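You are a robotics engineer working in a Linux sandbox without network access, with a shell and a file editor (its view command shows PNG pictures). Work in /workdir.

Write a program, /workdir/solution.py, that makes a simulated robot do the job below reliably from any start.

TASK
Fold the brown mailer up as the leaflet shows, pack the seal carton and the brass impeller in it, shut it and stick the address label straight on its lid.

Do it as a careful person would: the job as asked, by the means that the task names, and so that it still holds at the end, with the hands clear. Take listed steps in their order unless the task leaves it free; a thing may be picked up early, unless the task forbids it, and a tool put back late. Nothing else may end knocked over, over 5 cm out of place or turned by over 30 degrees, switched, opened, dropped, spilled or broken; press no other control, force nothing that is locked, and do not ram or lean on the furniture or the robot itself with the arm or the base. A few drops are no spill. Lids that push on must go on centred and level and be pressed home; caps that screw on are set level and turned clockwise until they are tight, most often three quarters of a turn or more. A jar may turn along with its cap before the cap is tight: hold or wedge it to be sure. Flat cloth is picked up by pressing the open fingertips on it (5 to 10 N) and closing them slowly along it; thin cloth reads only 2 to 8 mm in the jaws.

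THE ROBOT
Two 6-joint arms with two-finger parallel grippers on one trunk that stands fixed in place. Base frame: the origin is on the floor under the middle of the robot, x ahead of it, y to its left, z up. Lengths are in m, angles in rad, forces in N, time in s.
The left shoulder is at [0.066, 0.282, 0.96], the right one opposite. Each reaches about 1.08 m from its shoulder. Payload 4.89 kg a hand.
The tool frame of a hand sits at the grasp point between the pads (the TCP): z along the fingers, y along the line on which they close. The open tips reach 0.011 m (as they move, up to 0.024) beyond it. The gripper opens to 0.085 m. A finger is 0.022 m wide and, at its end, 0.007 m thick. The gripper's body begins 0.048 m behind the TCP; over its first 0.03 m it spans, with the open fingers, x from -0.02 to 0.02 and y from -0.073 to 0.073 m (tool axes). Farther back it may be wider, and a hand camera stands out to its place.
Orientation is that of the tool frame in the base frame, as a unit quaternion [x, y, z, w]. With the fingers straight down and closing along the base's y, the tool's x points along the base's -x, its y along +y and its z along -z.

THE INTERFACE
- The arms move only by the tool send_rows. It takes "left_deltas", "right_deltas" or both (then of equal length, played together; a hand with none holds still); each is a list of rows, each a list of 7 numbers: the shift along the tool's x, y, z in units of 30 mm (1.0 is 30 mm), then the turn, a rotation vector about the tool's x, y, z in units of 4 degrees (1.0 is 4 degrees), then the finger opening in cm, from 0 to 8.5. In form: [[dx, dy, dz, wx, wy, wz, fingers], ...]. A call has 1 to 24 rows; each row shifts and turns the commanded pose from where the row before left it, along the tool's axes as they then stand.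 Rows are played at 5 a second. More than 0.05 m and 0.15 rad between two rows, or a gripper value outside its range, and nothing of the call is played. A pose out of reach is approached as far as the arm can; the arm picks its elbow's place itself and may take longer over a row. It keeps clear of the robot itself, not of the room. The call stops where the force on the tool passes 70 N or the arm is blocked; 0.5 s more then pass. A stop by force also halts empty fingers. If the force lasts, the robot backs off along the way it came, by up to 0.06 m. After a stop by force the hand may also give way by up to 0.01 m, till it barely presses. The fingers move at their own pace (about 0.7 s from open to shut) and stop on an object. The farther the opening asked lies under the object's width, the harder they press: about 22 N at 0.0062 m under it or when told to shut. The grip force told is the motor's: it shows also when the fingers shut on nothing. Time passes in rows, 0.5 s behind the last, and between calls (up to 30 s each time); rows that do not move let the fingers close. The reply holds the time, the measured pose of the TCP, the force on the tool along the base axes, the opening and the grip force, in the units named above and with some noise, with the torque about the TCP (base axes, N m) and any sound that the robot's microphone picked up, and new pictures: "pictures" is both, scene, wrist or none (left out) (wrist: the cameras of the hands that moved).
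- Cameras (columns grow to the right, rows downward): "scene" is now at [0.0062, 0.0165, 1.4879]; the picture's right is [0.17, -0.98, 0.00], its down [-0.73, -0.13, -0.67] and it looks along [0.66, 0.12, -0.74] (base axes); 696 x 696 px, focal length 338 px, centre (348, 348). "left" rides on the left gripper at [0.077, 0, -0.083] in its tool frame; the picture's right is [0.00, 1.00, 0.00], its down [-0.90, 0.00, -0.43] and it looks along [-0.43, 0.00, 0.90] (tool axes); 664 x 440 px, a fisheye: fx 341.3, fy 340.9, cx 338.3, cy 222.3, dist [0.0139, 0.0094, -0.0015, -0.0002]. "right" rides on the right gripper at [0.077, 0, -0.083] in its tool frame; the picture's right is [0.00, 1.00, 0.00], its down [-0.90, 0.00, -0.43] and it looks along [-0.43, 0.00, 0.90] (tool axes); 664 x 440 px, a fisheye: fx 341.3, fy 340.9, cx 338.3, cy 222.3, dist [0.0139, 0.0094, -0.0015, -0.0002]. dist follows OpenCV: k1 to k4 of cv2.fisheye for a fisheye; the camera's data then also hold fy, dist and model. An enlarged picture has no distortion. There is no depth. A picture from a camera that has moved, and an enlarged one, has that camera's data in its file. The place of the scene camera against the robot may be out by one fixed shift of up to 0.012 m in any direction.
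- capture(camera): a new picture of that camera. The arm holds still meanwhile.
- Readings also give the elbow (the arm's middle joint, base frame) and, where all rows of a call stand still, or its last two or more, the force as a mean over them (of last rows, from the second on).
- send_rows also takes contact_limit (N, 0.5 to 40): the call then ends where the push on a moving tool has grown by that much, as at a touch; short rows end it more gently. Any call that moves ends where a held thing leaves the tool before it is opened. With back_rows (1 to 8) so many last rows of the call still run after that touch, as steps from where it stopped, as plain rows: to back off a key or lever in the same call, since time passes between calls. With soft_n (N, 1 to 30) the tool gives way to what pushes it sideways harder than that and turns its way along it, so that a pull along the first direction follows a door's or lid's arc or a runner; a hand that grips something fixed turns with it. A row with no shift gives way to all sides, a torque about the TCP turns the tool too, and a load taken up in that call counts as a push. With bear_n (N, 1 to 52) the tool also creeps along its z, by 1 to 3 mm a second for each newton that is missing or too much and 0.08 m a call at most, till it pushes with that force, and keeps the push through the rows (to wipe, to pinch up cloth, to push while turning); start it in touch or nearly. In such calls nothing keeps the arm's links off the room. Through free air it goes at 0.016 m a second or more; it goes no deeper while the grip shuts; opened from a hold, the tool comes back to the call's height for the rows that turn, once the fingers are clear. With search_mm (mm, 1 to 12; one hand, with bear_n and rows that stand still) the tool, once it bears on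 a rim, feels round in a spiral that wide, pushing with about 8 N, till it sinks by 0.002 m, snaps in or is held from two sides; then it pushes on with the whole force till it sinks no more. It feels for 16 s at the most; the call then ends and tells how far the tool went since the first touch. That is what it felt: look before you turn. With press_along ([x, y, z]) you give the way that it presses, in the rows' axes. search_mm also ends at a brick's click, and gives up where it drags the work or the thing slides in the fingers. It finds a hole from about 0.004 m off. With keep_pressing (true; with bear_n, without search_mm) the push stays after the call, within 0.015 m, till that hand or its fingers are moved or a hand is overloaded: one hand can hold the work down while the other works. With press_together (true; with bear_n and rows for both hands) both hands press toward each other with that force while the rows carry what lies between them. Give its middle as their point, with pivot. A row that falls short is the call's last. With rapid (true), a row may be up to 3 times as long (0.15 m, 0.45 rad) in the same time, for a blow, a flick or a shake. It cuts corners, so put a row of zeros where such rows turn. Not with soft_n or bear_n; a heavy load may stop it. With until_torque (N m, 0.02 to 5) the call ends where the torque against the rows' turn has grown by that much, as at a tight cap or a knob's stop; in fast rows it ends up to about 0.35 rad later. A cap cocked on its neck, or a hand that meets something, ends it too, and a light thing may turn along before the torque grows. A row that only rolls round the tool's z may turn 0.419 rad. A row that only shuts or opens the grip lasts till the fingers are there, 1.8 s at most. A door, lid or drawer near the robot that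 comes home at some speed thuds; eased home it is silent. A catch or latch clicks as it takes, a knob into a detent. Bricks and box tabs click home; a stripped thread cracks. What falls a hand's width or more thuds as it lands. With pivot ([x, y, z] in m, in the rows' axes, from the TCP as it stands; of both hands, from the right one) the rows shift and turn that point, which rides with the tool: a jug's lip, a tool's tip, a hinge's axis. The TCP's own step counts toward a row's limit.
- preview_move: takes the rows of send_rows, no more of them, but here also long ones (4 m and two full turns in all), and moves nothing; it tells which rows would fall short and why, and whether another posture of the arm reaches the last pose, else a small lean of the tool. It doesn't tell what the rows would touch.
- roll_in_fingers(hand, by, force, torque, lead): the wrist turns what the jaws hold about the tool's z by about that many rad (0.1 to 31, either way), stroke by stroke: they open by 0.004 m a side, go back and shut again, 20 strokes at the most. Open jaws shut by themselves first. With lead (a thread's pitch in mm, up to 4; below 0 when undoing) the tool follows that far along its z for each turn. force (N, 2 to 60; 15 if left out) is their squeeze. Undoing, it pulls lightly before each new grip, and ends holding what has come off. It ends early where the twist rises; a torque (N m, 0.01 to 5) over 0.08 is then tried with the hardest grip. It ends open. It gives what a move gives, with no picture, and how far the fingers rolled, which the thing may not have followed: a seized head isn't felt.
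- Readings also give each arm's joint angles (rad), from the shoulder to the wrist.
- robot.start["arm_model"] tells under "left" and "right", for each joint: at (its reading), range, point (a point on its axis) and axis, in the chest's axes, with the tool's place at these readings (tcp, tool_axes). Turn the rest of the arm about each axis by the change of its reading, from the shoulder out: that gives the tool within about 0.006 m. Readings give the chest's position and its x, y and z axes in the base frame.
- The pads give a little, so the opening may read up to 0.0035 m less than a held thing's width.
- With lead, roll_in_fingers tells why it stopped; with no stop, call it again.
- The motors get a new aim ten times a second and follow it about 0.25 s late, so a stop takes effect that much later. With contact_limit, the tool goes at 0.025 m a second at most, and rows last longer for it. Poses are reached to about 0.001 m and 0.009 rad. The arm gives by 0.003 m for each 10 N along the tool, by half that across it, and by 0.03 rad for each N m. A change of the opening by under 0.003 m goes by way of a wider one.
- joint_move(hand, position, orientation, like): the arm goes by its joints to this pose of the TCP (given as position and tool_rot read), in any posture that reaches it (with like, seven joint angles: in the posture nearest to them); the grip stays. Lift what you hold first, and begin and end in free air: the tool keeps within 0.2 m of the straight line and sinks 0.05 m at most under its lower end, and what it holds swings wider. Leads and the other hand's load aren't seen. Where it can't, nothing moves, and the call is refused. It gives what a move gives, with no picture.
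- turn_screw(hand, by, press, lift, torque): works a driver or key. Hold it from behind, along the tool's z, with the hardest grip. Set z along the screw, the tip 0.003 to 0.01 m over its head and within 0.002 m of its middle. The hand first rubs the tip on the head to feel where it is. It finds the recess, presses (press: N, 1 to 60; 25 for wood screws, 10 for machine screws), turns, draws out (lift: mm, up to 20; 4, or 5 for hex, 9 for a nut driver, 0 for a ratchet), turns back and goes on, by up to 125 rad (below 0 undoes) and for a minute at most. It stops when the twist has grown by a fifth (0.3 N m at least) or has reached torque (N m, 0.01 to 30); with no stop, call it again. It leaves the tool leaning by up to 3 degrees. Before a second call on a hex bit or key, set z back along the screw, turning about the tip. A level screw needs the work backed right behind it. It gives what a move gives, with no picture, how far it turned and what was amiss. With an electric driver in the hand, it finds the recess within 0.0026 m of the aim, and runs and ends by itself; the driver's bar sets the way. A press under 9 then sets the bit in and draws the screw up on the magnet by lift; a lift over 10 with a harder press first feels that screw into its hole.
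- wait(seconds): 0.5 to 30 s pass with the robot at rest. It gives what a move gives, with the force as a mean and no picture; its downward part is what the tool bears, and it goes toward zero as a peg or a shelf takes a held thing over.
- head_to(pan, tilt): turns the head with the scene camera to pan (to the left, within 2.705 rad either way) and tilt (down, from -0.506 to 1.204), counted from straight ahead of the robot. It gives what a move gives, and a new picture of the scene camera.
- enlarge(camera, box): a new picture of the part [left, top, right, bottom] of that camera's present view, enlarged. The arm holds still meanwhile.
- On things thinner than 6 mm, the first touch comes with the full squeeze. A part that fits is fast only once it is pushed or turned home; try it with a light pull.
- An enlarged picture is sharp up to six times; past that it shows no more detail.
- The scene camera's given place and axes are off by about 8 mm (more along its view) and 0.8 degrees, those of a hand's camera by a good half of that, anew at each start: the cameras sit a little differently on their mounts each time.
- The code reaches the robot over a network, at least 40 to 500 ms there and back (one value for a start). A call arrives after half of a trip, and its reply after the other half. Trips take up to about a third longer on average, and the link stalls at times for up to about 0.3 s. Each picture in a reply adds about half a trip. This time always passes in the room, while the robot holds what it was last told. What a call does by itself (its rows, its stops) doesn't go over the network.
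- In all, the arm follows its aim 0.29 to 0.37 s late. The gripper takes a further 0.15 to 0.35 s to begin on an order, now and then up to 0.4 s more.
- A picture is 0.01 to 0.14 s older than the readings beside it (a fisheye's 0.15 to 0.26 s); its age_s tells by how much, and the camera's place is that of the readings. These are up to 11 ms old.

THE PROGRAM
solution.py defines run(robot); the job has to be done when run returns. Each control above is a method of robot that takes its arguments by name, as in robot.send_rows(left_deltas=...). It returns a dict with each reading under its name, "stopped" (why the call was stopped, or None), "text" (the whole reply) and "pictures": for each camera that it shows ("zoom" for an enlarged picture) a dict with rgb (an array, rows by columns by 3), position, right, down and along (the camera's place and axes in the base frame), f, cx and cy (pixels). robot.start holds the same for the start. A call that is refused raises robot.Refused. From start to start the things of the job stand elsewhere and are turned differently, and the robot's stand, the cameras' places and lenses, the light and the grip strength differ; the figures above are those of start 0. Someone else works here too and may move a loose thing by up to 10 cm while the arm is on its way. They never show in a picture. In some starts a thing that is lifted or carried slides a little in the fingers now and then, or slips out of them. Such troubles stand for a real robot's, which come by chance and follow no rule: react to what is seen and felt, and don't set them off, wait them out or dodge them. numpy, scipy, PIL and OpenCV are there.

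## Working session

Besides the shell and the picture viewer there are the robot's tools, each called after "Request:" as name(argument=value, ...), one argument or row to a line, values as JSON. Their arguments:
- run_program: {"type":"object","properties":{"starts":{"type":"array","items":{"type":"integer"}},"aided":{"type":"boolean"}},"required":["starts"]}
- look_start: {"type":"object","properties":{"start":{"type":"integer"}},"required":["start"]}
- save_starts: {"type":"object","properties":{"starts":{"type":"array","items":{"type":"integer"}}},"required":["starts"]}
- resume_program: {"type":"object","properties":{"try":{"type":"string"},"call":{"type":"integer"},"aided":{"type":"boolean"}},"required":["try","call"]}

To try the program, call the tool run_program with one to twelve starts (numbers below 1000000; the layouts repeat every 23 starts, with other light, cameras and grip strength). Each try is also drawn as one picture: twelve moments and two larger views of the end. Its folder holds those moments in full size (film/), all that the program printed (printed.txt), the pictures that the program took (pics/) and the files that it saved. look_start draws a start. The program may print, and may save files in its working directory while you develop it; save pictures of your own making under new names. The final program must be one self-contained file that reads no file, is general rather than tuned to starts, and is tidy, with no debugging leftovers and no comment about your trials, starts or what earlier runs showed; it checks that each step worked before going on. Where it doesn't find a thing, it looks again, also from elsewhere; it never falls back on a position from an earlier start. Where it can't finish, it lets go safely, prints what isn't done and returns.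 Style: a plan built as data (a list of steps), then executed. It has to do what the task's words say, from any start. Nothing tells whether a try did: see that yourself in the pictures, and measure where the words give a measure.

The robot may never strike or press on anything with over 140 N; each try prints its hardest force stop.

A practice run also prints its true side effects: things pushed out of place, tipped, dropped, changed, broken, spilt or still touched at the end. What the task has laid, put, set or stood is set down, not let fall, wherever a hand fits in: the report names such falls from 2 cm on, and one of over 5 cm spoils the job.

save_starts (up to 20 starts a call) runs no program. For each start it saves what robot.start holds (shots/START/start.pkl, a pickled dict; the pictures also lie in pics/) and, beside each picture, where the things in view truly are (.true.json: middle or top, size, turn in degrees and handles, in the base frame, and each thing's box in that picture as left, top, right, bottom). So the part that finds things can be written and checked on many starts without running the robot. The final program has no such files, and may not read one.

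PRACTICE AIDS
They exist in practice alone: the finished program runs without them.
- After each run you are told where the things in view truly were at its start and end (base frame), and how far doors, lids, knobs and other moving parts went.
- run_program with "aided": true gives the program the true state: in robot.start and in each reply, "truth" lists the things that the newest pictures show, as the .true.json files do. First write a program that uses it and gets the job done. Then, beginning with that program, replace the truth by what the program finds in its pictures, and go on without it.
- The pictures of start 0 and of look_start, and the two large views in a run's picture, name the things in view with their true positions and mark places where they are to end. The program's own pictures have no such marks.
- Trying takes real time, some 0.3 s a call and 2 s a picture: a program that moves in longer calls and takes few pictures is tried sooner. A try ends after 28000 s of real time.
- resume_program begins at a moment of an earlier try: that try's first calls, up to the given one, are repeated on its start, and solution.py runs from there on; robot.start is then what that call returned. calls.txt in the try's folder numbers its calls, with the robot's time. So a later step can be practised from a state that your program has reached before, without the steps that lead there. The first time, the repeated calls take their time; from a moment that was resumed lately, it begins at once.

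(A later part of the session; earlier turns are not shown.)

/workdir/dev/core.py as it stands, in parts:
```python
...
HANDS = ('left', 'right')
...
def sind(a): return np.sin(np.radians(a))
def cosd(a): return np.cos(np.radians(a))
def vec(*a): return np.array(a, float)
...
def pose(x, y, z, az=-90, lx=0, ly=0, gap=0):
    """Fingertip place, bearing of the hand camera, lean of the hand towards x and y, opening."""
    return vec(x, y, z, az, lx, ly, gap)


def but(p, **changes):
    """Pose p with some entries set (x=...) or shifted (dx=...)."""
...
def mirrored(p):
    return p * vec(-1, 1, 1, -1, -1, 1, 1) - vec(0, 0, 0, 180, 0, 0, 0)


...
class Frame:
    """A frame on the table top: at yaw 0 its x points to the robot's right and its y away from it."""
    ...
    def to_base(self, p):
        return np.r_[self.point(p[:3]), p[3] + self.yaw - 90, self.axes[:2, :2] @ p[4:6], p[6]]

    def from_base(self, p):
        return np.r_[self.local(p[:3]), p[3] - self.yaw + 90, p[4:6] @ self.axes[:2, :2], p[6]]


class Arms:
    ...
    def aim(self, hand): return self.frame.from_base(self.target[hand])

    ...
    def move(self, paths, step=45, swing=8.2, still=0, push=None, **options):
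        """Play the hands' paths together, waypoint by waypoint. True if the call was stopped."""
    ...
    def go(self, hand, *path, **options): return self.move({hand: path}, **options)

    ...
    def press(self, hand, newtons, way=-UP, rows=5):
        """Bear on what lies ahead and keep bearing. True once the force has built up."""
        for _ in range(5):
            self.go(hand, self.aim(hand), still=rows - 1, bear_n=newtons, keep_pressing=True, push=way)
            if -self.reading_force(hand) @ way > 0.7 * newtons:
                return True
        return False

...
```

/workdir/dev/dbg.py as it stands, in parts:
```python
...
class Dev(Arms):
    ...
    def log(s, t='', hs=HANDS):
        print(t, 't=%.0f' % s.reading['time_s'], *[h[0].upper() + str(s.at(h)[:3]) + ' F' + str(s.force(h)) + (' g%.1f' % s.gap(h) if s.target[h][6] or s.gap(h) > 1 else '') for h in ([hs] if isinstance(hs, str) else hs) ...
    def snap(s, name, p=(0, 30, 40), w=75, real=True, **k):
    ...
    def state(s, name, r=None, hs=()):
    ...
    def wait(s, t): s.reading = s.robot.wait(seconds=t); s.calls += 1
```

View /workdir/start0/pics/000_scene.png

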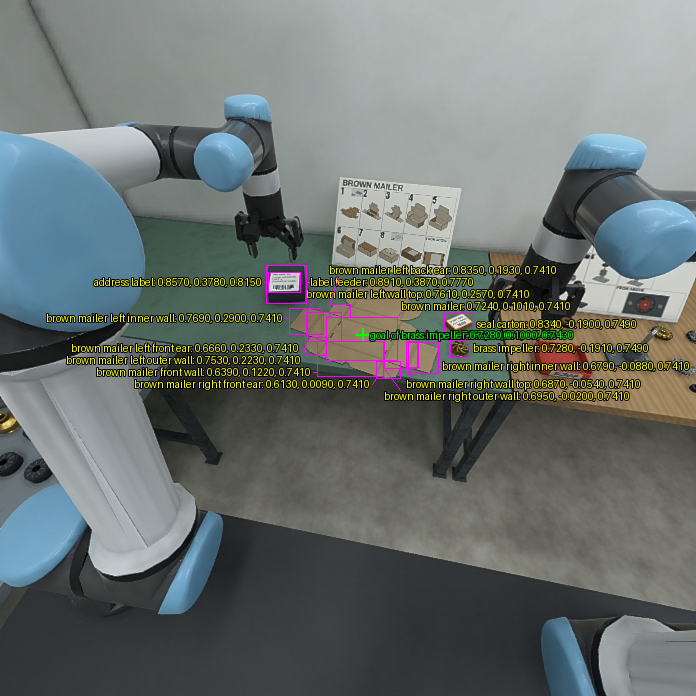

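```bash
cd /workdir; cat dev/rep.py; cat dev/loc.py; cat dev/kin.py; tail -32 runs/015_start0/printed.txt
```

```text
"""My own rough model of the cell, for designing motions offline."""
import numpy as np, mujoco, cv2, sys
from scipy.spatial import ConvexHull
from kin import *
T=1.5
def mir(P): return [(-x,y) for x,y in P]
def box(x0,x1,y0,y1): return [(x0,y0),(x1,y0),(x1,y1),(x0,y1)]
EAR=[(89.9,59.3),(139,59.3),(141.7,62),(141.7,101),(119,115),(89.9,117)]
WING=[(81.8,121.5),(99,128),(118,143),(134.3,168),(134.3,204),(81.8,222)]
TUCK=[(-77,229),(77,229),(77,268),(72,279),(61,284),(-61,284),(-72,279),(-77,268)]
PAN={'floor':(None,box(-93.2,93.2,-56.5,56.5),None,None,0),
 'front wall':('floor',box(-89.9,89.9,-119.4,-56.5),(0,-56.5),(-1,0),180),
 'back wall':('floor',box(-89.9,89.9,56.5,119.4),(0,56.5),(1,0),180),
 'lid':('back wall',box(-81.8,81.8,119.4,229),(0,119.4),(1,0),164),
 'tuck flap':('lid',TUCK,(0,229),(1,0),154)}
for n,s in (('right',1),('left',-1)):
    f=(lambda P:P) if s>0 else mir
    PAN[n+' front ear']=('front wall',f([(x,-y) for x,y in EAR]),(s*89.9,-88),(0,-s),58)
    PAN[n+' back ear']=('back wall',f(EAR),(s*89.9,88),(0,-s),58)
    PAN[n+' lid wing']=('lid',f(WING),(s*81.8,172),(0,-s),100)
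    PAN[n+' outer wall']=('floor',f(box(93.2,156.3,-57.8,57.8)),(s*93.2,0),(0,-s),113)
    PAN[n+' wall top']=(n+' outer wall',f(box(156.3,163.2,-54.5,54.5)),(s*156.3,0),(0,-s),109)
    PAN[n+' inner wall']=(n+' wall top',f([(163.2,-54),(223.3,-51),(223.3,51),(163.2,54)]),(s*163.2,0),(0,-s),108)
def build(o,yaw,edge,mu_pad,mu_tab,mu_card,items,limit):
    assets=[]
    def mesh(name,V):
        assets.append(f'<mesh name="{name}" vertex="'+' '.join('%.5f'%v for v in np.ravel(V))+'"/>')
    def panel(n):
        par,P,piv,ax,L=PAN[n]; k=n.replace(' ','_')
        mesh(k,[(x/1e3,y/1e3,z/1e3) for x,y in P for z in (-T,T)])
        j='<freejoint name="floor"/>' if par is None else f'<joint name="{k}" pos="{piv[0]/1e3} {piv[1]/1e3} 0" axis="{ax[0]} {ax[1]} 0" range="-100 {limit}" stiffness="1" damping="{L*5e-5}" armature="{L*4e-7}" frictionloss="{L*4e-5}" solreflimit="0.004 1"/>'
        pos=f'pos="{o[0]} {o[1]} {0.7415}" euler="0 0 {yaw}"' if par is None else ''
        return f'<body name="{k}" {pos}>{j}<geom name="{k}" type="mesh" mesh="{k}" density="170" contype="2" conaffinity="7" friction="{mu_card}" rgba=".75 .6 .42 1"/>'+''.join(panel(c) for c in PAN if PAN[c][0]==n)+'</body>'
    blank=panel('floor')
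    def prism(name,P,w): mesh(name,[(x/1e3,y/1e3,z/1e3) for y,z in P for x in (-w,w)]); return f'type="mesh" mesh="{name}"'
    hands=acts=eqs=''
    for h in ('left','right'):
        G='contype="4" conaffinity="10" priority="2" mass="0.01"'
        D=G+' friction="0.5" rgba=".3 .3 .33 1"'
        fing=''
        for s in (1,-1):
            k=f'{h}{s}'; m=lambda P:[(s*y,z) for y,z in P]
            fing+=f'''<body pos="0 {s*0.0132} -0.078" gravcomp="1"><joint name="a{k}" axis="{s} 0 0" range="-2 47" armature="0.002" damping="0.15"/>
            <geom name="link{k}" {prism('l'+k,m([(-6,0),(0,-6),(6,-3),(42,41),(37,50),(31,46)]),19.5)} {D}/>
            <body pos="0 {s*0.037} 0.044" gravcomp="1"><joint name="b{k}" axis="{-s} 0 0" armature="0.002"/>
            <geom name="pad{k}" type="box" size="0.011 0.0035 0.01875" pos="0 {s*-0.0042} 0.0257" {G} friction="{mu_pad}" rgba=".6 .6 .65 1"/>
            <geom name="back{k}" {prism('f'+k,m([(-1,5),(5,5),(5,35),(2,38),(-1,38)]),7.5)} {D}/>
            <geom name="knuckle{k}" {prism('k'+k,m([(-6,-4),(-6,6),(5,6),(21,-1),(24,-7),(19,-13)]),13.5)} {D}/></body></body>
            <body pos="0 {s*0.0306} -0.084" gravcomp="1"><joint name="c{k}" axis="{s} 0 0" armature="0.002"/>
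            <body pos="0 {s*0.0315} -0.0037" gravcomp="1"><joint name="d{k}" axis="{-s} 0 0" armature="0.002"/>
            <geom name="coupler{k}" {prism('c'+k,m([(-6,0),(0,-6),(6,0),(12,47),(6,53),(0,47)]),17.5)} {D}/></body><inertial pos="0 0 0" mass="0.01" diaginertia="1e-5 1e-5 1e-5"/></body>'''
            E='solref="0.004 1" solimp="0.99 0.999 0.001"'
            eqs+=f'<joint joint1="b{k}" joint2="a{k}" {E}/><joint joint1="c{k}" joint2="a{k}" {E}/><joint joint1="d{k}" joint2="a{k}" polycoef="0 0.01 0 0 0" {E}/>'
        eqs+=f'<joint joint1="a{h}1" joint2="a{h}-1" {E}/>'
        hands+=f'''<body name="m{h}" mocap="true"><site name="m{h}"/></body><body name="{h}" gravcomp="1"><freejoint name="{h}"/><site name="{h}"/>
        <inertial pos="0 0 0" mass="3" diaginertia="0.03 0.03 0.03"/>
        <geom name="barrel{h}" type="cylinder" size="0.038 0.09" pos="0 0 -0.193" {D}/>
        <geom name="palm{h}" {prism('p'+h,[(-15,-48),(15,-48),(42,-85),(37,-104),(-37,-104),(-42,-85)],12)} {D}/>
        <geom name="sbox{h}" type="box" size="0.0125 0.022 0.019" pos="-0.0425 0 -0.103" {D}/>
        <geom name="cam{h}" type="box" size="0.013 0.013 0.013" pos="0.083 0 -0.101" euler="0 -25 0" {D}/>
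        <geom name="stalk{h}" type="box" size="0.022 0.005 0.005" pos="0.054 0 -0.114" euler="0 -25 0" {D}/>{fing}</body>'''
        acts+=f'<position name="g{h}" joint="a{h}1" kp="22" forcerange="-2.4 2.4"/>'
    its=''
    for n,(x,y,a) in items.items():
        g={'seal carton':'type="box" size="0.036 0.024 0.0095" mass="0.04" rgba=".9 .5 .1 1"','brass impeller':'type="cylinder" size="0.026 0.009" mass="0.12" rgba=".8 .7 .1 1"'}[n]
        its+=f'<body name="{n}" pos="{x} {y} 0.7496" euler="0 0 {a}"><freejoint/><geom name="{n}" {g} contype="2" conaffinity="7" friction="0.5"/></body>'
    return f'''<mujoco><option timestep="0.002" jacobian="sparse" tolerance="1e-7" iterations="30" integrator="implicitfast" cone="elliptic" impratio="50" noslip_iterations="0"><flag multiccd="enable"/></option>
    <default><geom solref="0.004 1" solimp="0.97 0.995 0.0005"/></default><asset>{''.join(assets)}</asset>
    <worldbody><geom name="top" type="box" size="0.3 0.6 0.015" pos="{edge+0.3} 0.05 0.725" contype="8" conaffinity="2" priority="1" friction="{mu_tab}" rgba=".3 .5 .42 1"/><geom name="table" type="plane" size="2 2 1" pos="0 0 0.74" contype="0" conaffinity="0" priority="1" friction="{mu_tab}"/>
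    {blank}{its}{hands}</worldbody><equality>{eqs}</equality><actuator>{acts}</actuator></mujoco>'''
def gap2a(g): return np.arcsin(0.037/0.0575)-np.arcsin((0.037-(0.085-g)/2)/0.0575)
def a2gap(a): return 0.085-2*(0.037-0.0575*np.sin(np.arcsin(0.037/0.0575)-a))
HS=('left','right')
class Refused(Exception): pass
class Robot:
    Refused=Refused
    def __init__(s,o=(0.7241,0.1012),yaw=-103.1,edge=0.6,seed=0,mu_pad=0.8,mu_tab=0.5,mu_card=0.45,items={},limit=179,back=(0.4,6.5),slop=0.0005,start=0):
        s.m=m=mujoco.MjModel.from_xml_string(build(o,yaw,edge,mu_pad,mu_tab,mu_card,items,limit)); s.d=d=mujoco.MjData(m)
        s.rng=np.random.default_rng(seed); s.K,st=load(start); s.items=items; s.back=back; s.slop=slop
        s.names=[n for n in PAN if n!='floor']; J=[m.joint(n.replace(' ','_')) for n in s.names]
        s.qa=np.array([j.qposadr[0] for j in J]); s.ji=np.array([j.id for j in J]); s.L=np.array([PAN[n][4] for n in s.names])/180
        s.mx=np.zeros(len(J)); s.rest=np.zeros(len(J)); s.latched={}
        s.cmd={};s.aim={};s.g={};s.gq={};s.keep={};s.F={};s.M={};s.hist={};s.play={};s.Ff={}
        for h in HS:
            p,R=s.K[h].tcp.copy(),s.K[h].R0.copy(); s.cmd[h]=[p,R]; s.aim[h]=[p.copy(),R.copy()]; s.g[h]=0.085; s.gq[h]=0.085; s.play[h]=p.copy()
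            a=m.joint(h).qposadr[0]; d.qpos[a:a+3]=p; d.qpos[a+3:a+7]=np.roll(Rot.from_matrix(R).as_quat(),1); s.F[h]=np.zeros(3); s.M[h]=np.zeros(3); s.Ff[h]=np.zeros(3)
            s.hist[h]=[(p.copy(),R.copy())]*10
        s.hb={h:m.body(h).id for h in HS}; s.hv={h:m.joint(h).dofadr[0] for h in HS}
        for h in HS: m.dof_damping[s.hv[h]:s.hv[h]+3]=300; m.dof_damping[s.hv[h]+3:s.hv[h]+6]=1.8
        mujoco.mj_forward(m,d); s.tick(0.1); s.calls=0; s.peak=0; s.warned=set(); s.frames=[]; s.film=None; s.touch=set()
        s.start=s.reply(None); s.start['arm_model']=st['arm_model']; s.start['pictures']={}
    def creases(s):
        m,d=s.m,s.d; q=np.degrees(d.qpos[s.qa]); s.mx=np.maximum(s.mx,np.abs(q))
        sb=np.maximum(12,np.where(s.mx<45,12+(s.mx-12)*(s.back[0]*45+s.back[1]-12)/33,s.back[0]*s.mx+s.back[1]))
        My=np.interp(s.mx,[0,45,100],[0.25,0.25,0.18])*s.L
        s.rest=np.clip(s.rest,q-sb,q+sb); m.jnt_stiffness[s.ji]=My/np.radians(sb); m.qpos_spring[s.qa]=np.radians(s.rest)
        fl=m.body('floor').id; Rf=d.xmat[fl].reshape(3,3); d.qfrc_applied[:]=0
        for n,sg in (('right',1),('left',-1)):
            b=m.body(n+'_inner_wall').id; p=d.xpos[b]+d.xmat[b].reshape(3,3)@[sg*0.2245,0,0]; l=Rf.T@(p-d.xpos[fl])
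            if n not in s.latched and abs(sg*l[0]-0.0863)<0.0012 and l[2]<0.0045: s.latched[n]=d.time; s.sound='a click'
            if n in s.latched:
                f=Rf@np.clip(np.array([sg*0.0863-l[0],0,min(0,0.002-l[2])])*1500,-12,12)
                mujoco.mj_applyFT(m,d,f,np.zeros(3),p,b,d.qfrc_applied); mujoco.mj_applyFT(m,d,-f,np.zeros(3),p,fl,d.qfrc_applied)
    def pose(s,h): return s.d.xpos[s.hb[h]].copy(),s.d.xmat[s.hb[h]].reshape(3,3).copy()
    def tick(s,dur=0.02):
        m,d=s.m,s.d
        for _ in range(int(round(dur/0.02))):
            for h in HS:
                s.hist[h]=s.hist[h][1:]+[(s.cmd[h][0].copy(),s.cmd[h][1].copy())]; p,R=s.hist[h][2]
                s.play[h]=np.clip(s.play[h],p-s.slop,p+s.slop)
                s.aim[h][0]=s.aim[h][0]+0.18*(s.play[h]-s.aim[h][0]); D=s.aim[h][1].T@R; s.aim[h][1]=s.aim[h][1]@rv(0.09*np.array([D[2,1]-D[1,2],D[0,2]-D[2,0],D[1,0]-D[0,1]]))
                tg=s.g[h] if s.g[h]>0 else -0.007
                s.gq[h]+=np.clip(tg-s.gq[h],-0.0024,0.0024); d.ctrl[m.actuator('g'+h).id]=gap2a(s.gq[h])
            for _ in range(2):
                s.creases()
                for h in HS:
                    p,R=s.pose(h); f=R@((R.T@(s.aim[h][0]-p))*[5000,5000,3300]); D=s.aim[h][1]@R.T; t=33*0.5*np.array([D[2,1]-D[1,2],D[0,2]-D[2,0],D[1,0]-D[0,1]])
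                    d.xfrc_applied[s.hb[h]]=np.r_[f,t]; v=d.qvel[s.hv[h]:s.hv[h]+3]
                    s.F[h]=-(f-300*v); s.M[h]=-t
                mujoco.mj_step(m,d,5)
            for h in HS: s.Ff[h]+=0.35*(s.F[h]-s.Ff[h])
            if getattr(s,'touch',None) is not None:
                for g1,g2 in d.contact.geom[(m.geom_contype[d.contact.geom]==4).any(1)]:
                    a,b=m.geom(g1).name,m.geom(g2).name
                    if m.geom_contype[g1]==4: s.touch.add(a+'>'+b)
                    elif m.geom_contype[g2]==4: s.touch.add(b+'>'+a)
    def angles(s): return dict(zip(s.names,np.degrees(s.d.qpos[s.qa])))
    def truth(s):
        d,m=s.d,s.m; out=[]
        for n,b in [('brown mailer','floor')]+[(n,n) for n in s.items]:
            i=m.body(b).id; R=d.xmat[i].reshape(3,3)
            out.append(dict(name=n,centre=list(d.xpos[i]),yaw=np.degrees(np.arctan2(R[1,0],R[0,0])),tilt=round(np.degrees(np.arccos(min(1,R[2,2]))))))
        return out+[dict(name='brown mailer '+n,now=a) for n,a in s.angles().items()]
    def reply(s,stop,text=''):
        r={'stopped':stop,'time_s':s.d.time,'truth':s.truth(),'pictures':{},'text':text+'time_s'}
        if getattr(s,'sound',None): r['sound']=s.sound; r['text']+='\nsound: '+s.sound; s.sound=None
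        for h in HS:
            p,R=s.pose(h); r[h+'_position']=list(p); r[h+'_tool_rot']=list(Rot.from_matrix(R).as_quat())
            r[h+'_contact_force']=list(s.Ff[h]+s.rng.normal(0,0.55,3)); r[h+'_mean force']=list(s.Ff[h]+s.rng.normal(0,0.15,3)); r[h+'_moment']=list(s.M[h])
            r[h+'_finger_gap']=max(0,a2gap(s.d.joint(f'a{h}1').qpos[0])); r[h+'_joint angles']=list(np.insert(s.K[h].q,2,0))
        return r
    def check(s):
        for h in HS:
            k=s.K[h]; k.q,e=k.ik(*s.cmd[h])
            if e>0.001 and (s.calls,h) not in s.warned: s.warned.add((s.calls,h)); print('  REACH',h,s.cmd[h][0].round(3),k.q.round(2),'%.3f'%e)
        C={h:s.K[h].caps(s.K[h].q) for h in HS}
        c=min(segd(a,b,c,d)-r-q+0.015*(i>4 or j>4) for i,(a,b,r) in enumerate(C['left']) for j,(c,d,q) in enumerate(C['right']))
        if c<0.03 and (s.calls,'c') not in s.warned: s.warned.add((s.calls,'c')); print('  ARMS CLOSE %.3f'%c)
        for h in HS:
            lo=min(min(a[2],b[2])-r if max(a[0],b[0])>0.55 else 1 for a,b,r in C[h][:4])
            if lo<0.77 and (s.calls,'t') not in s.warned: s.warned.add((s.calls,'t')); print('  ARM LOW',h,'%.3f'%lo)
    def send_rows(s,left_deltas=None,right_deltas=None,contact_limit=None,bear_n=None,press_along=None,keep_pressing=False,pictures=None,press_together=False):
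        rows={h:np.array(r,float) for h,r in zip(HS,(left_deltas,right_deltas)) if r is not None}; s.calls+=1
        for r in rows.values():
            assert 1<=len(r)<=24 and np.linalg.norm(r[:,:3],axis=1).max()*0.03<=0.0501 and r[:,6].min()>=0 and r[:,6].max()<=8.5
            assert all(np.linalg.norm(x[3:6])*np.radians(4)<=(0.419 if not np.any(x[:5]) else 0.1501) for x in r)
        for h in rows: s.keep.pop(h,None)
        s.tick(0.12); F0={h:s.Ff[h].copy() for h in HS}; stop=None
        for i in range(len(next(iter(rows.values())))):
            n=10
            if contact_limit: n=max(10,int(max(np.linalg.norm(r[i,:3])*0.03 for r in rows.values())/0.025/0.02))
            if all(not np.any(r[i,:6]) for r in rows.values()): n=max(n,int(max(abs(r[i,6]/100-s.g[h]) for h,r in rows.items())/0.0024+10*any(abs(r[i,6]/100-s.g[h])>1e-4 for h,r in rows.items())))
            dp={h:s.cmd[h][1]@r[i,:3]*0.03/n for h,r in rows.items()}
            for j in range(n):
                for h,r in rows.items():
                    s.g[h]=r[i,6]/100; s.cmd[h][0]=s.cmd[h][0]+dp[h]; s.cmd[h][1]=s.cmd[h][1]@rv(np.radians(4)*r[i,3:6]/n)
                    if bear_n:
                        u=s.cmd[h][1]@(np.array(press_along) if press_along else [0,0,1.]); miss=bear_n+s.Ff[h]@u
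                        s.cmd[h][0]=s.cmd[h][0]+u*np.clip(miss*0.0009,-0.016,0.016)*0.02
                s.tick()
                for h in HS:
                    s.peak=max(s.peak,np.linalg.norm(s.Ff[h]))
                    if np.linalg.norm(s.Ff[h])>70: stop=f'stopped ({h} hand): the force on the tool passed its limit'
                    if contact_limit and h in rows and np.any(dp[h]) and -(s.Ff[h]-F0[h])@dp[h]/np.linalg.norm(dp[h])>contact_limit: stop=f'stopped ({h} hand): the force on the tool changed by as much as was asked'
                if stop: break
            s.check()
            if stop: break
        if stop:
            for h in HS:
                if h not in s.keep or 'limit' in stop: s.cmd[h][0]=s.pose(h)[0]+0; s.hist[h]=[(s.cmd[h][0].copy(),s.cmd[h][1].copy())]*10; s.aim[h][0]=s.cmd[h][0].copy()
        s.tick(0.5); r=None
        if bear_n:
            for h in rows:
                if keep_pressing: s.keep[h]=1
                else:
                    u=s.cmd[h][1]@(np.array(press_along) if press_along else [0,0,1.]); r=s.reply(stop); s.cmd[h][0]=s.cmd[h][0]-u*((s.cmd[h][0]-s.pose(h)[0])@u)*0.7
        r=r or s.reply(stop); s.tick(0.12); return r
    def wait(s,seconds): s.tick(min(seconds,2)); return s.reply(None)
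    def __getstate__(s): return dict(s.__dict__)
    def polys(s):
        m,d=s.m,s.d
        if not hasattr(s,'faces'):
            s.faces=[]
                z=m.geom_size[g]; t=m.geom_type[g]
                if t==0: continue
                if t==7: i=m.geom_dataid[g]; V=m.mesh_vert[m.mesh_vertadr[i]:m.mesh_vertadr[i]+m.mesh_vertnum[i]].astype(float)
                elif t==6: V=np.array([(a,b,c) for a in (-1,1) for b in (-1,1) for c in (-1,1)])*z
                else: V=np.array([(z[0]*np.cos(a),z[0]*np.sin(a),c*z[1]) for a in np.arange(14)*np.pi/7 for c in (-1,1)])
                for e in np.unique(ConvexHull(V).equations.round(4),axis=0):
                    P=V[np.abs(V@e[:3]+e[3])<1.5e-4]
                    if len(P)>2: s.faces.append((g,P,e[:3]))
        for g,P,n in s.faces:
            R=d.geom_xmat[g].reshape(3,3); yield P@R.T+d.geom_xpos[g],R@n,m.geom_rgba[g]
    def draw(s,c,az=180,el=35,S=440,width=0.44):
        a,e=np.radians([az,el]); v=np.array([np.cos(a)*np.cos(e),np.sin(a)*np.cos(e),np.sin(e)]); r=np.array([-np.sin(a),np.cos(a),0]); u=np.cross(v,r); k=S/width
        im=np.full((S,S,3),235,np.uint8); Z=np.full((S,S),-9.); yy,xx=np.mgrid[:S,:S]
        for P,n,col in s.polys():
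            if n@v<0.01: continue
            Q=P-c; uv=cv2.convexHull(np.c_[S/2+k*Q@r,S/2-k*Q@u].round().astype(np.int32))
            x,y,w,h=cv2.boundingRect(uv); x0,y0,x1,y1=max(x,0),max(y,0),min(x+w,S),min(y+h,S)
            if x0>=x1 or y0>=y1: continue
            M=np.zeros((y1-y0,x1-x0),np.uint8); cv2.fillConvexPoly(M,uv-[x0,y0],1); cv2.polylines(M,[uv-[x0,y0]],True,2)
            z=np.clip((Q[0]@n-(xx[y0:y1,x0:x1]-S/2)/k*(r@n)+(yy[y0:y1,x0:x1]-S/2)/k*(u@n))/(n@v),(Q@v).min(),(Q@v).max())
            ok=(M>0)&(z>Z[y0:y1,x0:x1]); Z[y0:y1,x0:x1][ok]=z[ok]; cc=255*col[2::-1]*(0.7+0.3*n@[-0.5,0.3,0.8])
            im[y0:y1,x0:x1][ok&(M==1)]=cc; im[y0:y1,x0:x1][ok&(M==2)]=cc*0.5
        return im
    def shot(s,name,c,**k):
        im=s.draw(np.array(c),**k); cv2.putText(im,name,(4,18),0,0.6,(0,0,200),2); s.frames.append(im)
    def save(s,f='/tmp/a.png',cols=4,pick=None):
        ims=[s.frames[i] for i in pick if i<len(s.frames)] if pick else list(s.frames); cols=min(cols,len(ims))
        while len(ims)%cols: ims.append(np.zeros_like(ims[0]))
        cv2.imwrite(f,np.vstack([np.hstack(ims[i:i+cols]) for i in range(0,len(ims),cols)]))
import sys,pickle,os; sys.path.insert(0,'/workdir/dev')
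import rep
src=''.join(open('/workdir/dev/'+f).read() for f in ('core.py','dbg.py',sys.argv[1]))
ns={}; exec(compile(src,'x','exec'),ns)
a=sys.argv[2] if len(sys.argv)>2 else ''
if a.startswith('@'):
    r=pickle.load(open('/tmp/%s.pkl'%a[1:],'rb')); r.frames=[]; m=r.start['arm_model']; r.start=r.reply(None); r.start['arm_model']=m; r.peak=0
else: r=rep.Robot(**eval('dict(%s)'%a))
ns['ARG']=os.environ.get('A','')
try: ns['run'](r)
finally:
    print('peak %.0f N, %d calls, %.0f s'%(r.peak,r.calls,r.d.time))
    if r.frames: r.save(pick=eval(sys.argv[3]) if len(sys.argv)>3 and sys.argv[3] else None)
    if os.environ.get('SAVE'): r.frames=[]; pickle.dump(r,open('/tmp/%s.pkl'%os.environ['SAVE'],'wb'))
import numpy as np, pickle
from scipy.spatial.transform import Rotation as Rot
def rv(v):
    t=np.linalg.norm(v)
    if t<1e-12: return np.eye(3)
    k=np.array(v)/t; K=np.array([[0,-k[2],k[1]],[k[2],0,-k[0]],[-k[1],k[0],0]])
    return np.eye(3)+np.sin(t)*K+(1-np.cos(t))*K@K
def logr(R): return Rot.from_matrix(R).as_rotvec()
class Kin:
    def __init__(s,m,chest=(0,0,0.96)):
        I=[0,1,3,4,5,6]
        s.at=np.array(m['at'])[I]; s.rng=np.array(m['range'])[I]; s.pt=np.array(m['point'])[I]+chest
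        s.ax=np.array(m['axis'])[I]; s.ax/=np.linalg.norm(s.ax,axis=1)[:,None]
        s.tcp=np.array(m['tcp'])+chest; s.R0=Rot.from_matrix(np.array(m['tool_axes']).T).as_matrix(); s.q=s.at.copy()
    def fk(s,q):
        R=np.eye(3); t=np.zeros(3); P=[];A=[]
        for i in range(6):
            P.append(R@s.pt[i]+t); A.append(R@s.ax[i])
            Ri=rv(s.ax[i]*(q[i]-s.at[i])); t=t+R@(s.pt[i]-Ri@s.pt[i]); R=R@Ri
        return R@s.tcp+t,R@s.R0,np.array(P),np.array(A)
    def ik(s,p,R,q=None,it=40):
        q=(s.q if q is None else q).copy()
        for _ in range(it):
            pp,RR,P,A=s.fk(q); e=np.r_[p-pp,0.3*logr(R@RR.T)]
            if np.linalg.norm(e)<2e-5: break
            J=np.r_[np.cross(A,pp-P).T,0.3*A.T]
            dq=J.T@np.linalg.solve(J@J.T+1e-4*np.eye(6),e); dq*=min(1,0.3/max(1e-9,np.abs(dq).max()))
            q=np.clip(q+dq,s.rng[:,0],s.rng[:,1])
        return q,np.linalg.norm(e)
    def caps(s,q):
        "capsules of forearm, wrists and the tool's barrel"
        p,R,P,A=s.fk(q); z=R[:,2]; W=P[5]-z*0.1
        n=P[4]-P[3]; n/=np.linalg.norm(n); a=W-P[4]; a/=np.linalg.norm(a); cam=p+R@[0.083,0,-0.101]
        return [(P[2],P[3],0.04),(P[3]-n*0.02,P[3]+n*0.12,0.04),(P[4]-a*0.01,P[4]+a*0.11,0.04),(W-z*0.02,W+z*0.06,0.04),(W,p-z*0.125,0.04),(p-z*0.103,cam,0.018),(p-z*0.064-R[:,1]*0.052,p-z*0.064+R[:,1]*0.052,0.02)]
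def segd(a,b,c,d):
    t=np.linspace(0,1,15)[:,None]; X=a+t*(b-a); v=d-c; u=np.clip((X-c)@v/(v@v),0,1)[:,None]
    return np.linalg.norm(X-c-u*v,axis=1).min()
def load(start=0):
    d=pickle.load(open(f'/workdir/shots/{start}/start.pkl','rb'))
    return {h:Kin(d['arm_model'][h]) for h in ('left','right')},d
   #3 c13 under @[-6. -6.  1.] 3/0 BW=8 Lid=3 RLW=13
over t=29 L[-31.1   2.9  12. ] F[-1.1  2.2 30.3] R[61.1 26.5 38.6] F[-0.1  0.2  0.2] 
   #4 c17 135 @[-6. -6.  1.] 3/0
   #5 c20 rel @[-6. -7.  2.] 3/0 RLW=12
hold t=40 L[-44.7  18.4   3.6] F[-1.1 -5.7 20.8] R[  47.  -150.2   12.5] F[ 0.1 -0.  -0.1] 
over t=47 L[-44.7  19.4   3.4] F[-0.4 -3.9 29.8] R[ 44.1 -27.9  30.6] F[-1.4 -3.7  1.8] 
   #6 c26 135 @[0. 2. 1.] 1/0 FW=134
   #7 c28 rel @[0. 2. 1.] 1/0 FW=70
   #8 c31 rel @[0. 2. 1.] 1/0 FW=79
ear t=70 R[ 61.6 -37.8  22.2] F[ 0.2 -0.1  0.2] 
   #9 c36 ear @[0. 0. 1.] 0/0 FW=71 RFE=148
   #10 c38 rel @[0. 0. 1.] 0/0 FW=70 RFE=77
ear t=78 R[61.3 36.7 20.9] F[ 0.6 -0.4 -0.2] 
   #11 c42 ear @[0. 0. 1.] 0/0 FW=70 RFE=95
   #12 c44 rel @[0. 0. 1.] 0/0 FW=70 RFE=77
   #13 c47 85 @[0. 2. 1.] 1/0 FW=70 RFE=87 RIW=4 ROW=83 RWT=4
   #14 c51 c @[1. 5. 1.] 3/0 FW=65 RFE=126 RIW=13 ROW=102 RWT=43
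d t=94 R[72.7  1.9 53. ] F[-0.6 -0.2  3.6] g50.5 
   #15 c53 d @[1. 5. 1.] 3/0 FW=65 RFE=119 RIW=34 ROW=101 RWT=56
d t=96 R[67.7  2.  49.9] F[-6.7 -1.2 20.5] g55.3 
   #16 c55 d2 @[1. 5. 1.] 3/0 FW=65 RFE=120 RIW=52 ROW=102 RWT=46
e t=98 R[71.4  2.4 36.2] F[ 1.9 -1.1  8.5] g64.4 
   #17 c57 e @[1. 5. 1.] 3/0 FW=61 RFE=99 RIW=75 ROW=87 RWT=31
f t=100 R[84.   2.3 34.1] F[-0.8  1.9  4. ] g61.4 
   #18 c59 f @[1. 5. 1.] 3/0 FW=61 RFE=88 RIW=74 ROW=79 RWT=34
  !! stopped in row 5 (right hand): the held thing left the tool; the commanded pose is now the measured one
pinch t=102 R[88.2  2.2 34.5] F[-2.7  0.8  4.6] g60.3 stopped in row 5 (right hand):
   #19 c61 pinch @[1. 5. 1.] 3/0 FW=61 RFE=82 RIW=69 ROW=75 RWT=39
down t=104 R[89.2  0.5 22.5] F[-1.1  2.7  5. ] g65.1 
   #20 c63 down @[1. 5. 1.] 3/0 FW=61 RFE=81 RIW=69 ROW=75 RWT=39
   #21 c66 done @[1. 5. 1.] 2/0 FW=64 RFE=77 RIW=50 ROW=62 RWT=34
312.53214478492737
```

```bash
cd /workdir/dev; python3 - <<'E'
s=open('rep.py').read()
s=s.replace('frictionloss="{L*4e-5}"','frictionloss="{L*1.2e-4}" solimpfriction="0.999 0.9999 0.001" solreffriction="0.004 1"')
s=s.replace('''        sb=np.maximum(12,np.where(s.mx<45,12+(s.mx-12)*(s.back[0]*45+s.back[1]-12)/33,s.back[0]*s.mx+s.back[1]))
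        My=np.interp(s.mx,[0,45,100],[0.25,0.25,0.18])*s.L''','''        s.cr=getattr(s,'cr',0*q); s.cr=s.cr+(1-s.cr)*(np.abs(q)>np.maximum(20,0.93*s.mx))*0.01/5
        sb=np.maximum(12,np.minimum(s.mx,(s.back[0]-0.08*s.cr)*s.mx+s.back[1]))
        My=np.interp(s.mx,[0,45,100],[0.23,0.23,0.16])*s.L*(1-0.15*s.cr)''')
s=s.replace("back=(0.4,6.5)","back=(0.48,9)").replace("def wait(s,seconds): s.tick(min(seconds,2))","def wait(s,seconds): s.tick(seconds)")
s=s.replace("mu_pad=0.8","mu_pad=0.6")
open('rep.py','w').write(s)
E
cat > e5.py <<'E'

def side_of(hand): return (lambda p: p) if hand == 'right' else mirrored

def under(hinge, L, a, lean=45, ov=14):
    """(outward, up) place of a leaning fingertip that holds a panel at angle a"""
    d = vec(cosd(a), sind(a)); axis = vec(sind(lean), cosd(lean)); face = vec(-cosd(lean), sind(lean))
    c = d * L - axis * ov if a < 90 - lean else d * (L - ov)
    return vec(hinge, 1.5) + c + 1.5 * vec(sind(a), -cosd(a)) - 11 * face

def back_wall(b):
    b.move({'left': [pose(0, -100, 70, ly=-50), pose(0, -100, 16, ly=-50)], 'right': [pose(170, 175, 90, az=-180, lx=50), pose(160, 175, 14, az=-180, lx=64)]})
    b.go('left', pose(0, -100, -6, ly=-50), step=8); b.snap('tilt', (50, 50, 20), az=-90, el=10, width=0.5)
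    b.go('right', pose(105, 175, 14, az=-180, lx=64), step=20); b.state('in')
    b.go('left', pose(0, -100, 16, ly=-50), step=8); b.state('down')
    b.go('left', pose(0, -90, 40, ly=-55), pose(0, 8, 40, ly=-62), pose(0, 8, 20, ly=-62), step=25); b.state('over')
    b.go('left', pose(0, 8, 12, ly=-62), step=4)
    b.press('left', 30); b.snap('under', (50, 50, 20), az=-120, el=20, width=0.5)
    def w(a, r=120):
        n = np.interp(a, [0, 30, 60, 90], [21, 21, 16, 9]); z = np.interp(a, [0, 30, 60, 90], [0, 0, 5, 12])
        return pose(105, 56.5 + r * cosd(a) + n * sind(a), 1.5 + r * sind(a) - n * cosd(a) - z, az=-180, lx=64)
    def v(a, x=55, r=48):
        return pose(x, 56.5 + r * cosd(a) + 11 * sind(a), 1.5 + r * sind(a) - 11 * cosd(a), az=-160, lx=35, ly=np.interp(a, [90, 135], [32, 0]))
    for k in (range(25, 52, 13), range(64, 91, 13)):
        b.go('right', *[w(a) for a in k], step=30); b.snap('90', (0, 50, 100), real=False, az=-110); b.state('up', hs='right')
    b.go('right', v(95, 85, 100), v(95, 65, 70), v(95), step=30); b.snap('95', (0, 50, 100), real=False, az=-110); b.state('95', hs='right')
    b.go('right', *[v(a) for a in (110, 125, 141)], step=15, still=2); b.wait(7); b.snap('135', (0, 0, 60), az=-90, el=10); b.log('over')
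    b.move({'right': [v(110), v(85), v(60), but(v(60), x=175, dy=10, dz=10)]}); b.go('left', but(b.aim('left'), dz=25)); b.state('rel')

def front_wall(b):
    def w(a, **k):
        u, z = under(56.5, 62.9, a, **k); return pose(30, -u, z, ly=-45)
    b.move({'left': [pose(-30, 0, 30, ly=-55), pose(-35, 18, 40, lx=-25), pose(-35, 18, 10, lx=-25)], 'right': [pose(200, 0, 140, az=-135, lx=20), pose(120, -150, 80, ly=-45), pose(30, -150, 10, ly=-45)]})
    b.press('left', 30)
    b.go('right', but(w(-8), dy=-25), w(-8))
    b.go('right', *[w(a) for a in (5, 18, 30, 44, 60, 75, 90)], *[w(a, ov=13) for a in (105, 120, 140)], step=15, still=2); b.wait(7); b.snap('135', (0, -30, 30)); b.log('over')
    b.go('right', *[w(a) for a in (110, 85, 60)]); b.state('rel')

def ears(b, hand):
    m = side_of(hand); s = 1 if hand == 'right' else -1
    def w(e, x, y, z, bearing, lean=55): return m(pose(x, e * y, z, az=-180 + e * bearing, lx=lean * cosd(bearing), ly=e * lean * sind(bearing)))
    for e in (-1, 1):
        v = dict(p=(s * 90, e * 40, 30), az=180 + s * 20, el=70, width=0.3, real=False)
        b.go(hand, w(e, 165, 100, 45, 30), w(e, 130, 80, 17, 30), w(e, 126, 52, 17, 20), w(e, 112, 32, 18, 5), w(e, 92, 24, 20, -10), w(e, 72, 27, 22, -20), w(e, 61, 37, 22, -25), step=25, still=8); b.snap('ear', **v); b.state('ear')
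        b.go(hand, w(e, 72, 24, 24, -20), w(e, 125, 16, 28, 0), w(e, 175, 0, 45, 0)); b.state('rel')

def fork(a, fold, gap, y=-30, r=24):
    g = vec(93.2, 1.5) + sum(L * vec(cosd(t), sind(t)) for L, t in ((63.1, a), (6.9, a + fold / 2), (r, a + fold)))
    return pose(g[0], y, g[1], az=a + fold - 180, ly=-90, gap=gap)

def crease_side(b, hand):
    m = side_of(hand); s = 1 if hand == 'right' else -1
    v = dict(p=(s * 120, 0, 50), az=180 + s * 25, el=25, width=0.35)
    f = lambda *a, **k: m(fork(*a, **k))
    b.go(hand, m(pose(200, -90, 60, az=-180, ly=-60, gap=24)), f(0, 0, 24, -80), f(0, 0, 24)); b.snap('ready', real=False, **v)
    b.go(hand, f(0, 0, 4), still=2); b.state('grip', hs=hand)
    b.go(hand, *[f(a, 0, 4) for a in range(8, 89, 8)], still=5); b.snap('88', **v); b.log('88')
    b.go(hand, *[f(88 - 48 * t, 120 * t, 4) for t in np.linspace(0.1, 1, 10)], still=10); b.snap('folded', **v); b.log('folded')
    b.go(hand, *[f(40 + 12 * t, 120 - 55 * t, 4) for t in np.linspace(0.2, 1, 5)]); b.state('back', hs=hand)
    b.go(hand, f(52, 65, 20), still=2); b.go(hand, f(52, 65, 20, -85)); b.snap('free', real=False, **v); b.state('free')

def upright(b, hand):
    m = side_of(hand)
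    b.go(hand, m(pose(110, -110, 90, ly=-40)), m(pose(40, -100, 50, ly=-40)), m(pose(40, -66, 45, ly=-40)), still=2); b.state('front', hs=hand)
    b.go(hand, m(pose(40, -100, 50, ly=-40)), m(pose(200, -80, 120, az=-130, lx=25)), m(pose(200, 130, 110, az=-160, lx=35, ly=32)), m(pose(110, 125, 50, az=-160, lx=35, ly=32)), m(pose(55, 100, 45, az=-160, lx=35, ly=32)), m(pose(55, 67, 45, az=-160, lx=35, ly=32)), still=2); b.state('back', hs=hand)
    b.go(hand, m(pose(55, 100, 45, az=-160, lx=35, ly=32)), m(pose(190, 120, 70, az=-160, lx=35, ly=32)), m(pose(200, 0, 150, az=-120, lx=10))); b.state('rel')

def roll(b, hand):
    m = side_of(hand); s = 1 if hand == 'right' else -1
    v = dict(p=(s * 90, 0, 50), az=180, el=25, width=0.3)
    def die(x, z, lean, gap, y=0, ly=0):
        "the pad face of the outer finger is at x, z"
        return m(pose(x - gap / 2 * cosd(lean), y, z + gap / 2 * sind(lean), az=-180 + 90, lx=lean, ly=ly, gap=gap))
    b.go(hand, die(190, 130, 20, 60), die(190, 50, 25, 0), die(150, 40, 25, 0)); b.snap('a', real=False, **v)
    b.go(hand, die(120, 52, 25, 0), die(103, 55, 20, 0), step=15); b.snap('b', **v)
    b.go(hand, die(103, 75, 20, 0), die(103, 75, 25, 60), step=15); b.snap('c', **v)

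def pull(b, goal):
    p = lambda c, z: pose(148.7 + c, 68.8 + c, z)
    both = lambda *P: {'left': [mirrored(q) for q in P], 'right': list(P)}
    b.move(both(p(6, 120), p(6, 12))); b.move(both(p(6, 2)), still=1)
    b.move(both(p(6, 2)), still=3, bear_n=4, keep_pressing=True)
    z = {h: b.aim(h)[2] for h in HANDS}; start = b.frame
    def at(h, t):
        f = Frame(*(start.origin + t * (goal.origin - start.origin))[:2], start.yaw + t * (goal.yaw - start.yaw))
        return start.from_base(f.to_base(side_of(h)(but(p(0.6, z[h]), y=68.8))))
    b.move({h: [at(h, t) for t in (0, .25, .5, .75, 1)] for h in HANDS}, step=14, bear_n=4, keep_pressing=True, still=1); b.frame = goal
    b.move(both(p(4, 3), p(4, 40))); b.snap('pulled', w=110)

def run(robot):
    b = Dev(robot); b.frame = Frame(724.1, 101.2, -13.1)
    pull(b, Frame(622, 90)); b.frame = b.true
    back_wall(b); b.frame = b.true
    front_wall(b); b.frame = b.true
    b.go('right', pose(130, -120, 60, az=-135, lx=30, ly=-30))
    ears(b, 'right'); b.frame = b.true
    crease_side(b, 'right'); b.frame = b.true
E
time SAVE=s1 python3 loc.py e5.py ""
```

```text
  c5 t10 #1 pulled @[-1.  1.  2.] 0/0
  c7 t16 #2 tilt @[-0. -1.  6.] -0/11
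  c8 t17 in @[-2. -2.  6.] 1/12
  c9 t18 down @[-2. -2.  6.] 1/11
  c10 t20 over @[-2. -2.  6.] 1/11
  c12 t23 #3 under @[-2. -1.  1.] 1/0 BW=11 Lid=5 RLW=11
  c13 t25 #4 90 @[-2. -1.  1.] 1/0 BW=41 Lid=6 RLW=19
  c13 t25 up @[-2. -1.  1.] 1/0 BW=40 Lid=6 RLW=19 R[104.9 147.2  78.3] F[ 0.9  0.7 -1. ]
  c14 t26 #5 90 @[-2. -1.  1.] 1/0 BW=86 Lid=6 RLW=12
  c14 t26 up @[-2. -1.  1.] 1/0 BW=86 Lid=6 RLW=12 R[105.2  65.9 110.5] F[0.8 1.  0.6]
  c15 t29 #6 95 @[-2. -2.  1.] 1/0 BW=91 Lid=4 RLW=8
  c15 t29 95 @[-2. -2.  1.] 1/0 BW=91 Lid=4 RLW=8 R[55.7 62.1 53.2] F[0.1 1.3 0.1]
  c17 t38 #7 135 @[-2. -4.  1.] -1/0 BW=130 LBE=-3 RBE=-3 RLW=5
over t=38 L[ 0.5  5.2 12.6] F[ 2.1 -5.9 34.2] R[54.5 27.3 41.1] F[0.4 2.8 6.7] 
  c19 t42 rel @[-2. -4.  1.] -1/0 BW=72 RLW=5
  c24 t59 #8 135 @[ 0. 14.  2.] 8/0 BW=67 FW=123 RLW=5
over t=59 L[-36.6  18.6   4.9] F[-1.9  3.  36.1] R[ 29.4 -27.   27.6] F[ 0.  -2.5  3.3] 
  c25 t61 rel @[ 0. 14.  2.] 8/0 BW=67 FW=74 RLW=5
  c28 t70 #9 ear @[-0. -1.  2.] -1/0 BW=66 FW=64 RFE=140 RLW=4
  c28 t70 ear @[-0. -1.  2.] -1/0 BW=66 FW=64 RFE=140 RLW=4
  c29 t72 rel @[-0. -1.  1.] -1/0 BW=67 FW=63 RFE=80 RLW=4
  c30 t78 #10 ear @[-1. -1.  1.] -1/0 BW=63 FW=63 RBE=146 RFE=83 RLW=4
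  c30 t78 ear @[-1. -1.  2.] -1/0 BW=63 FW=63 RBE=146 RFE=83 RLW=4
  c31 t80 rel @[-1. -1.  1.] -1/0 BW=63 FW=63 RBE=83 RFE=80 RLW=4
  REACH right [ 0.5 -0.1  0.7] [0.5 1.4 1.9 4.8 2.  1.6] 0.043
  c32 t84 #11 ready @[-0. -0.  2.] -0/0 BW=65 FW=63 RBE=82 RFE=79 RLW=4
  REACH right [ 0.6 -0.1  0.7] [0.5 1.4 1.8 4.8 1.9 1.6] 0.002
peak 71 N, 31 calls, 85 sTraceback (most recent call last):
  File "/workdir/dev/loc.py", line 10, in <module>
    try: ns['run'](r)
         ~~~~~~~~~^^^
  File "x", line 302, in run
  File "x", line 261, in crease_side
  File "x", line 147, in go
  File "x", line 127, in move
  File "x", line 179, in send
Failed: blocked

real	0m31.659s
user	0m30.654s
sys	0m0.302s
```

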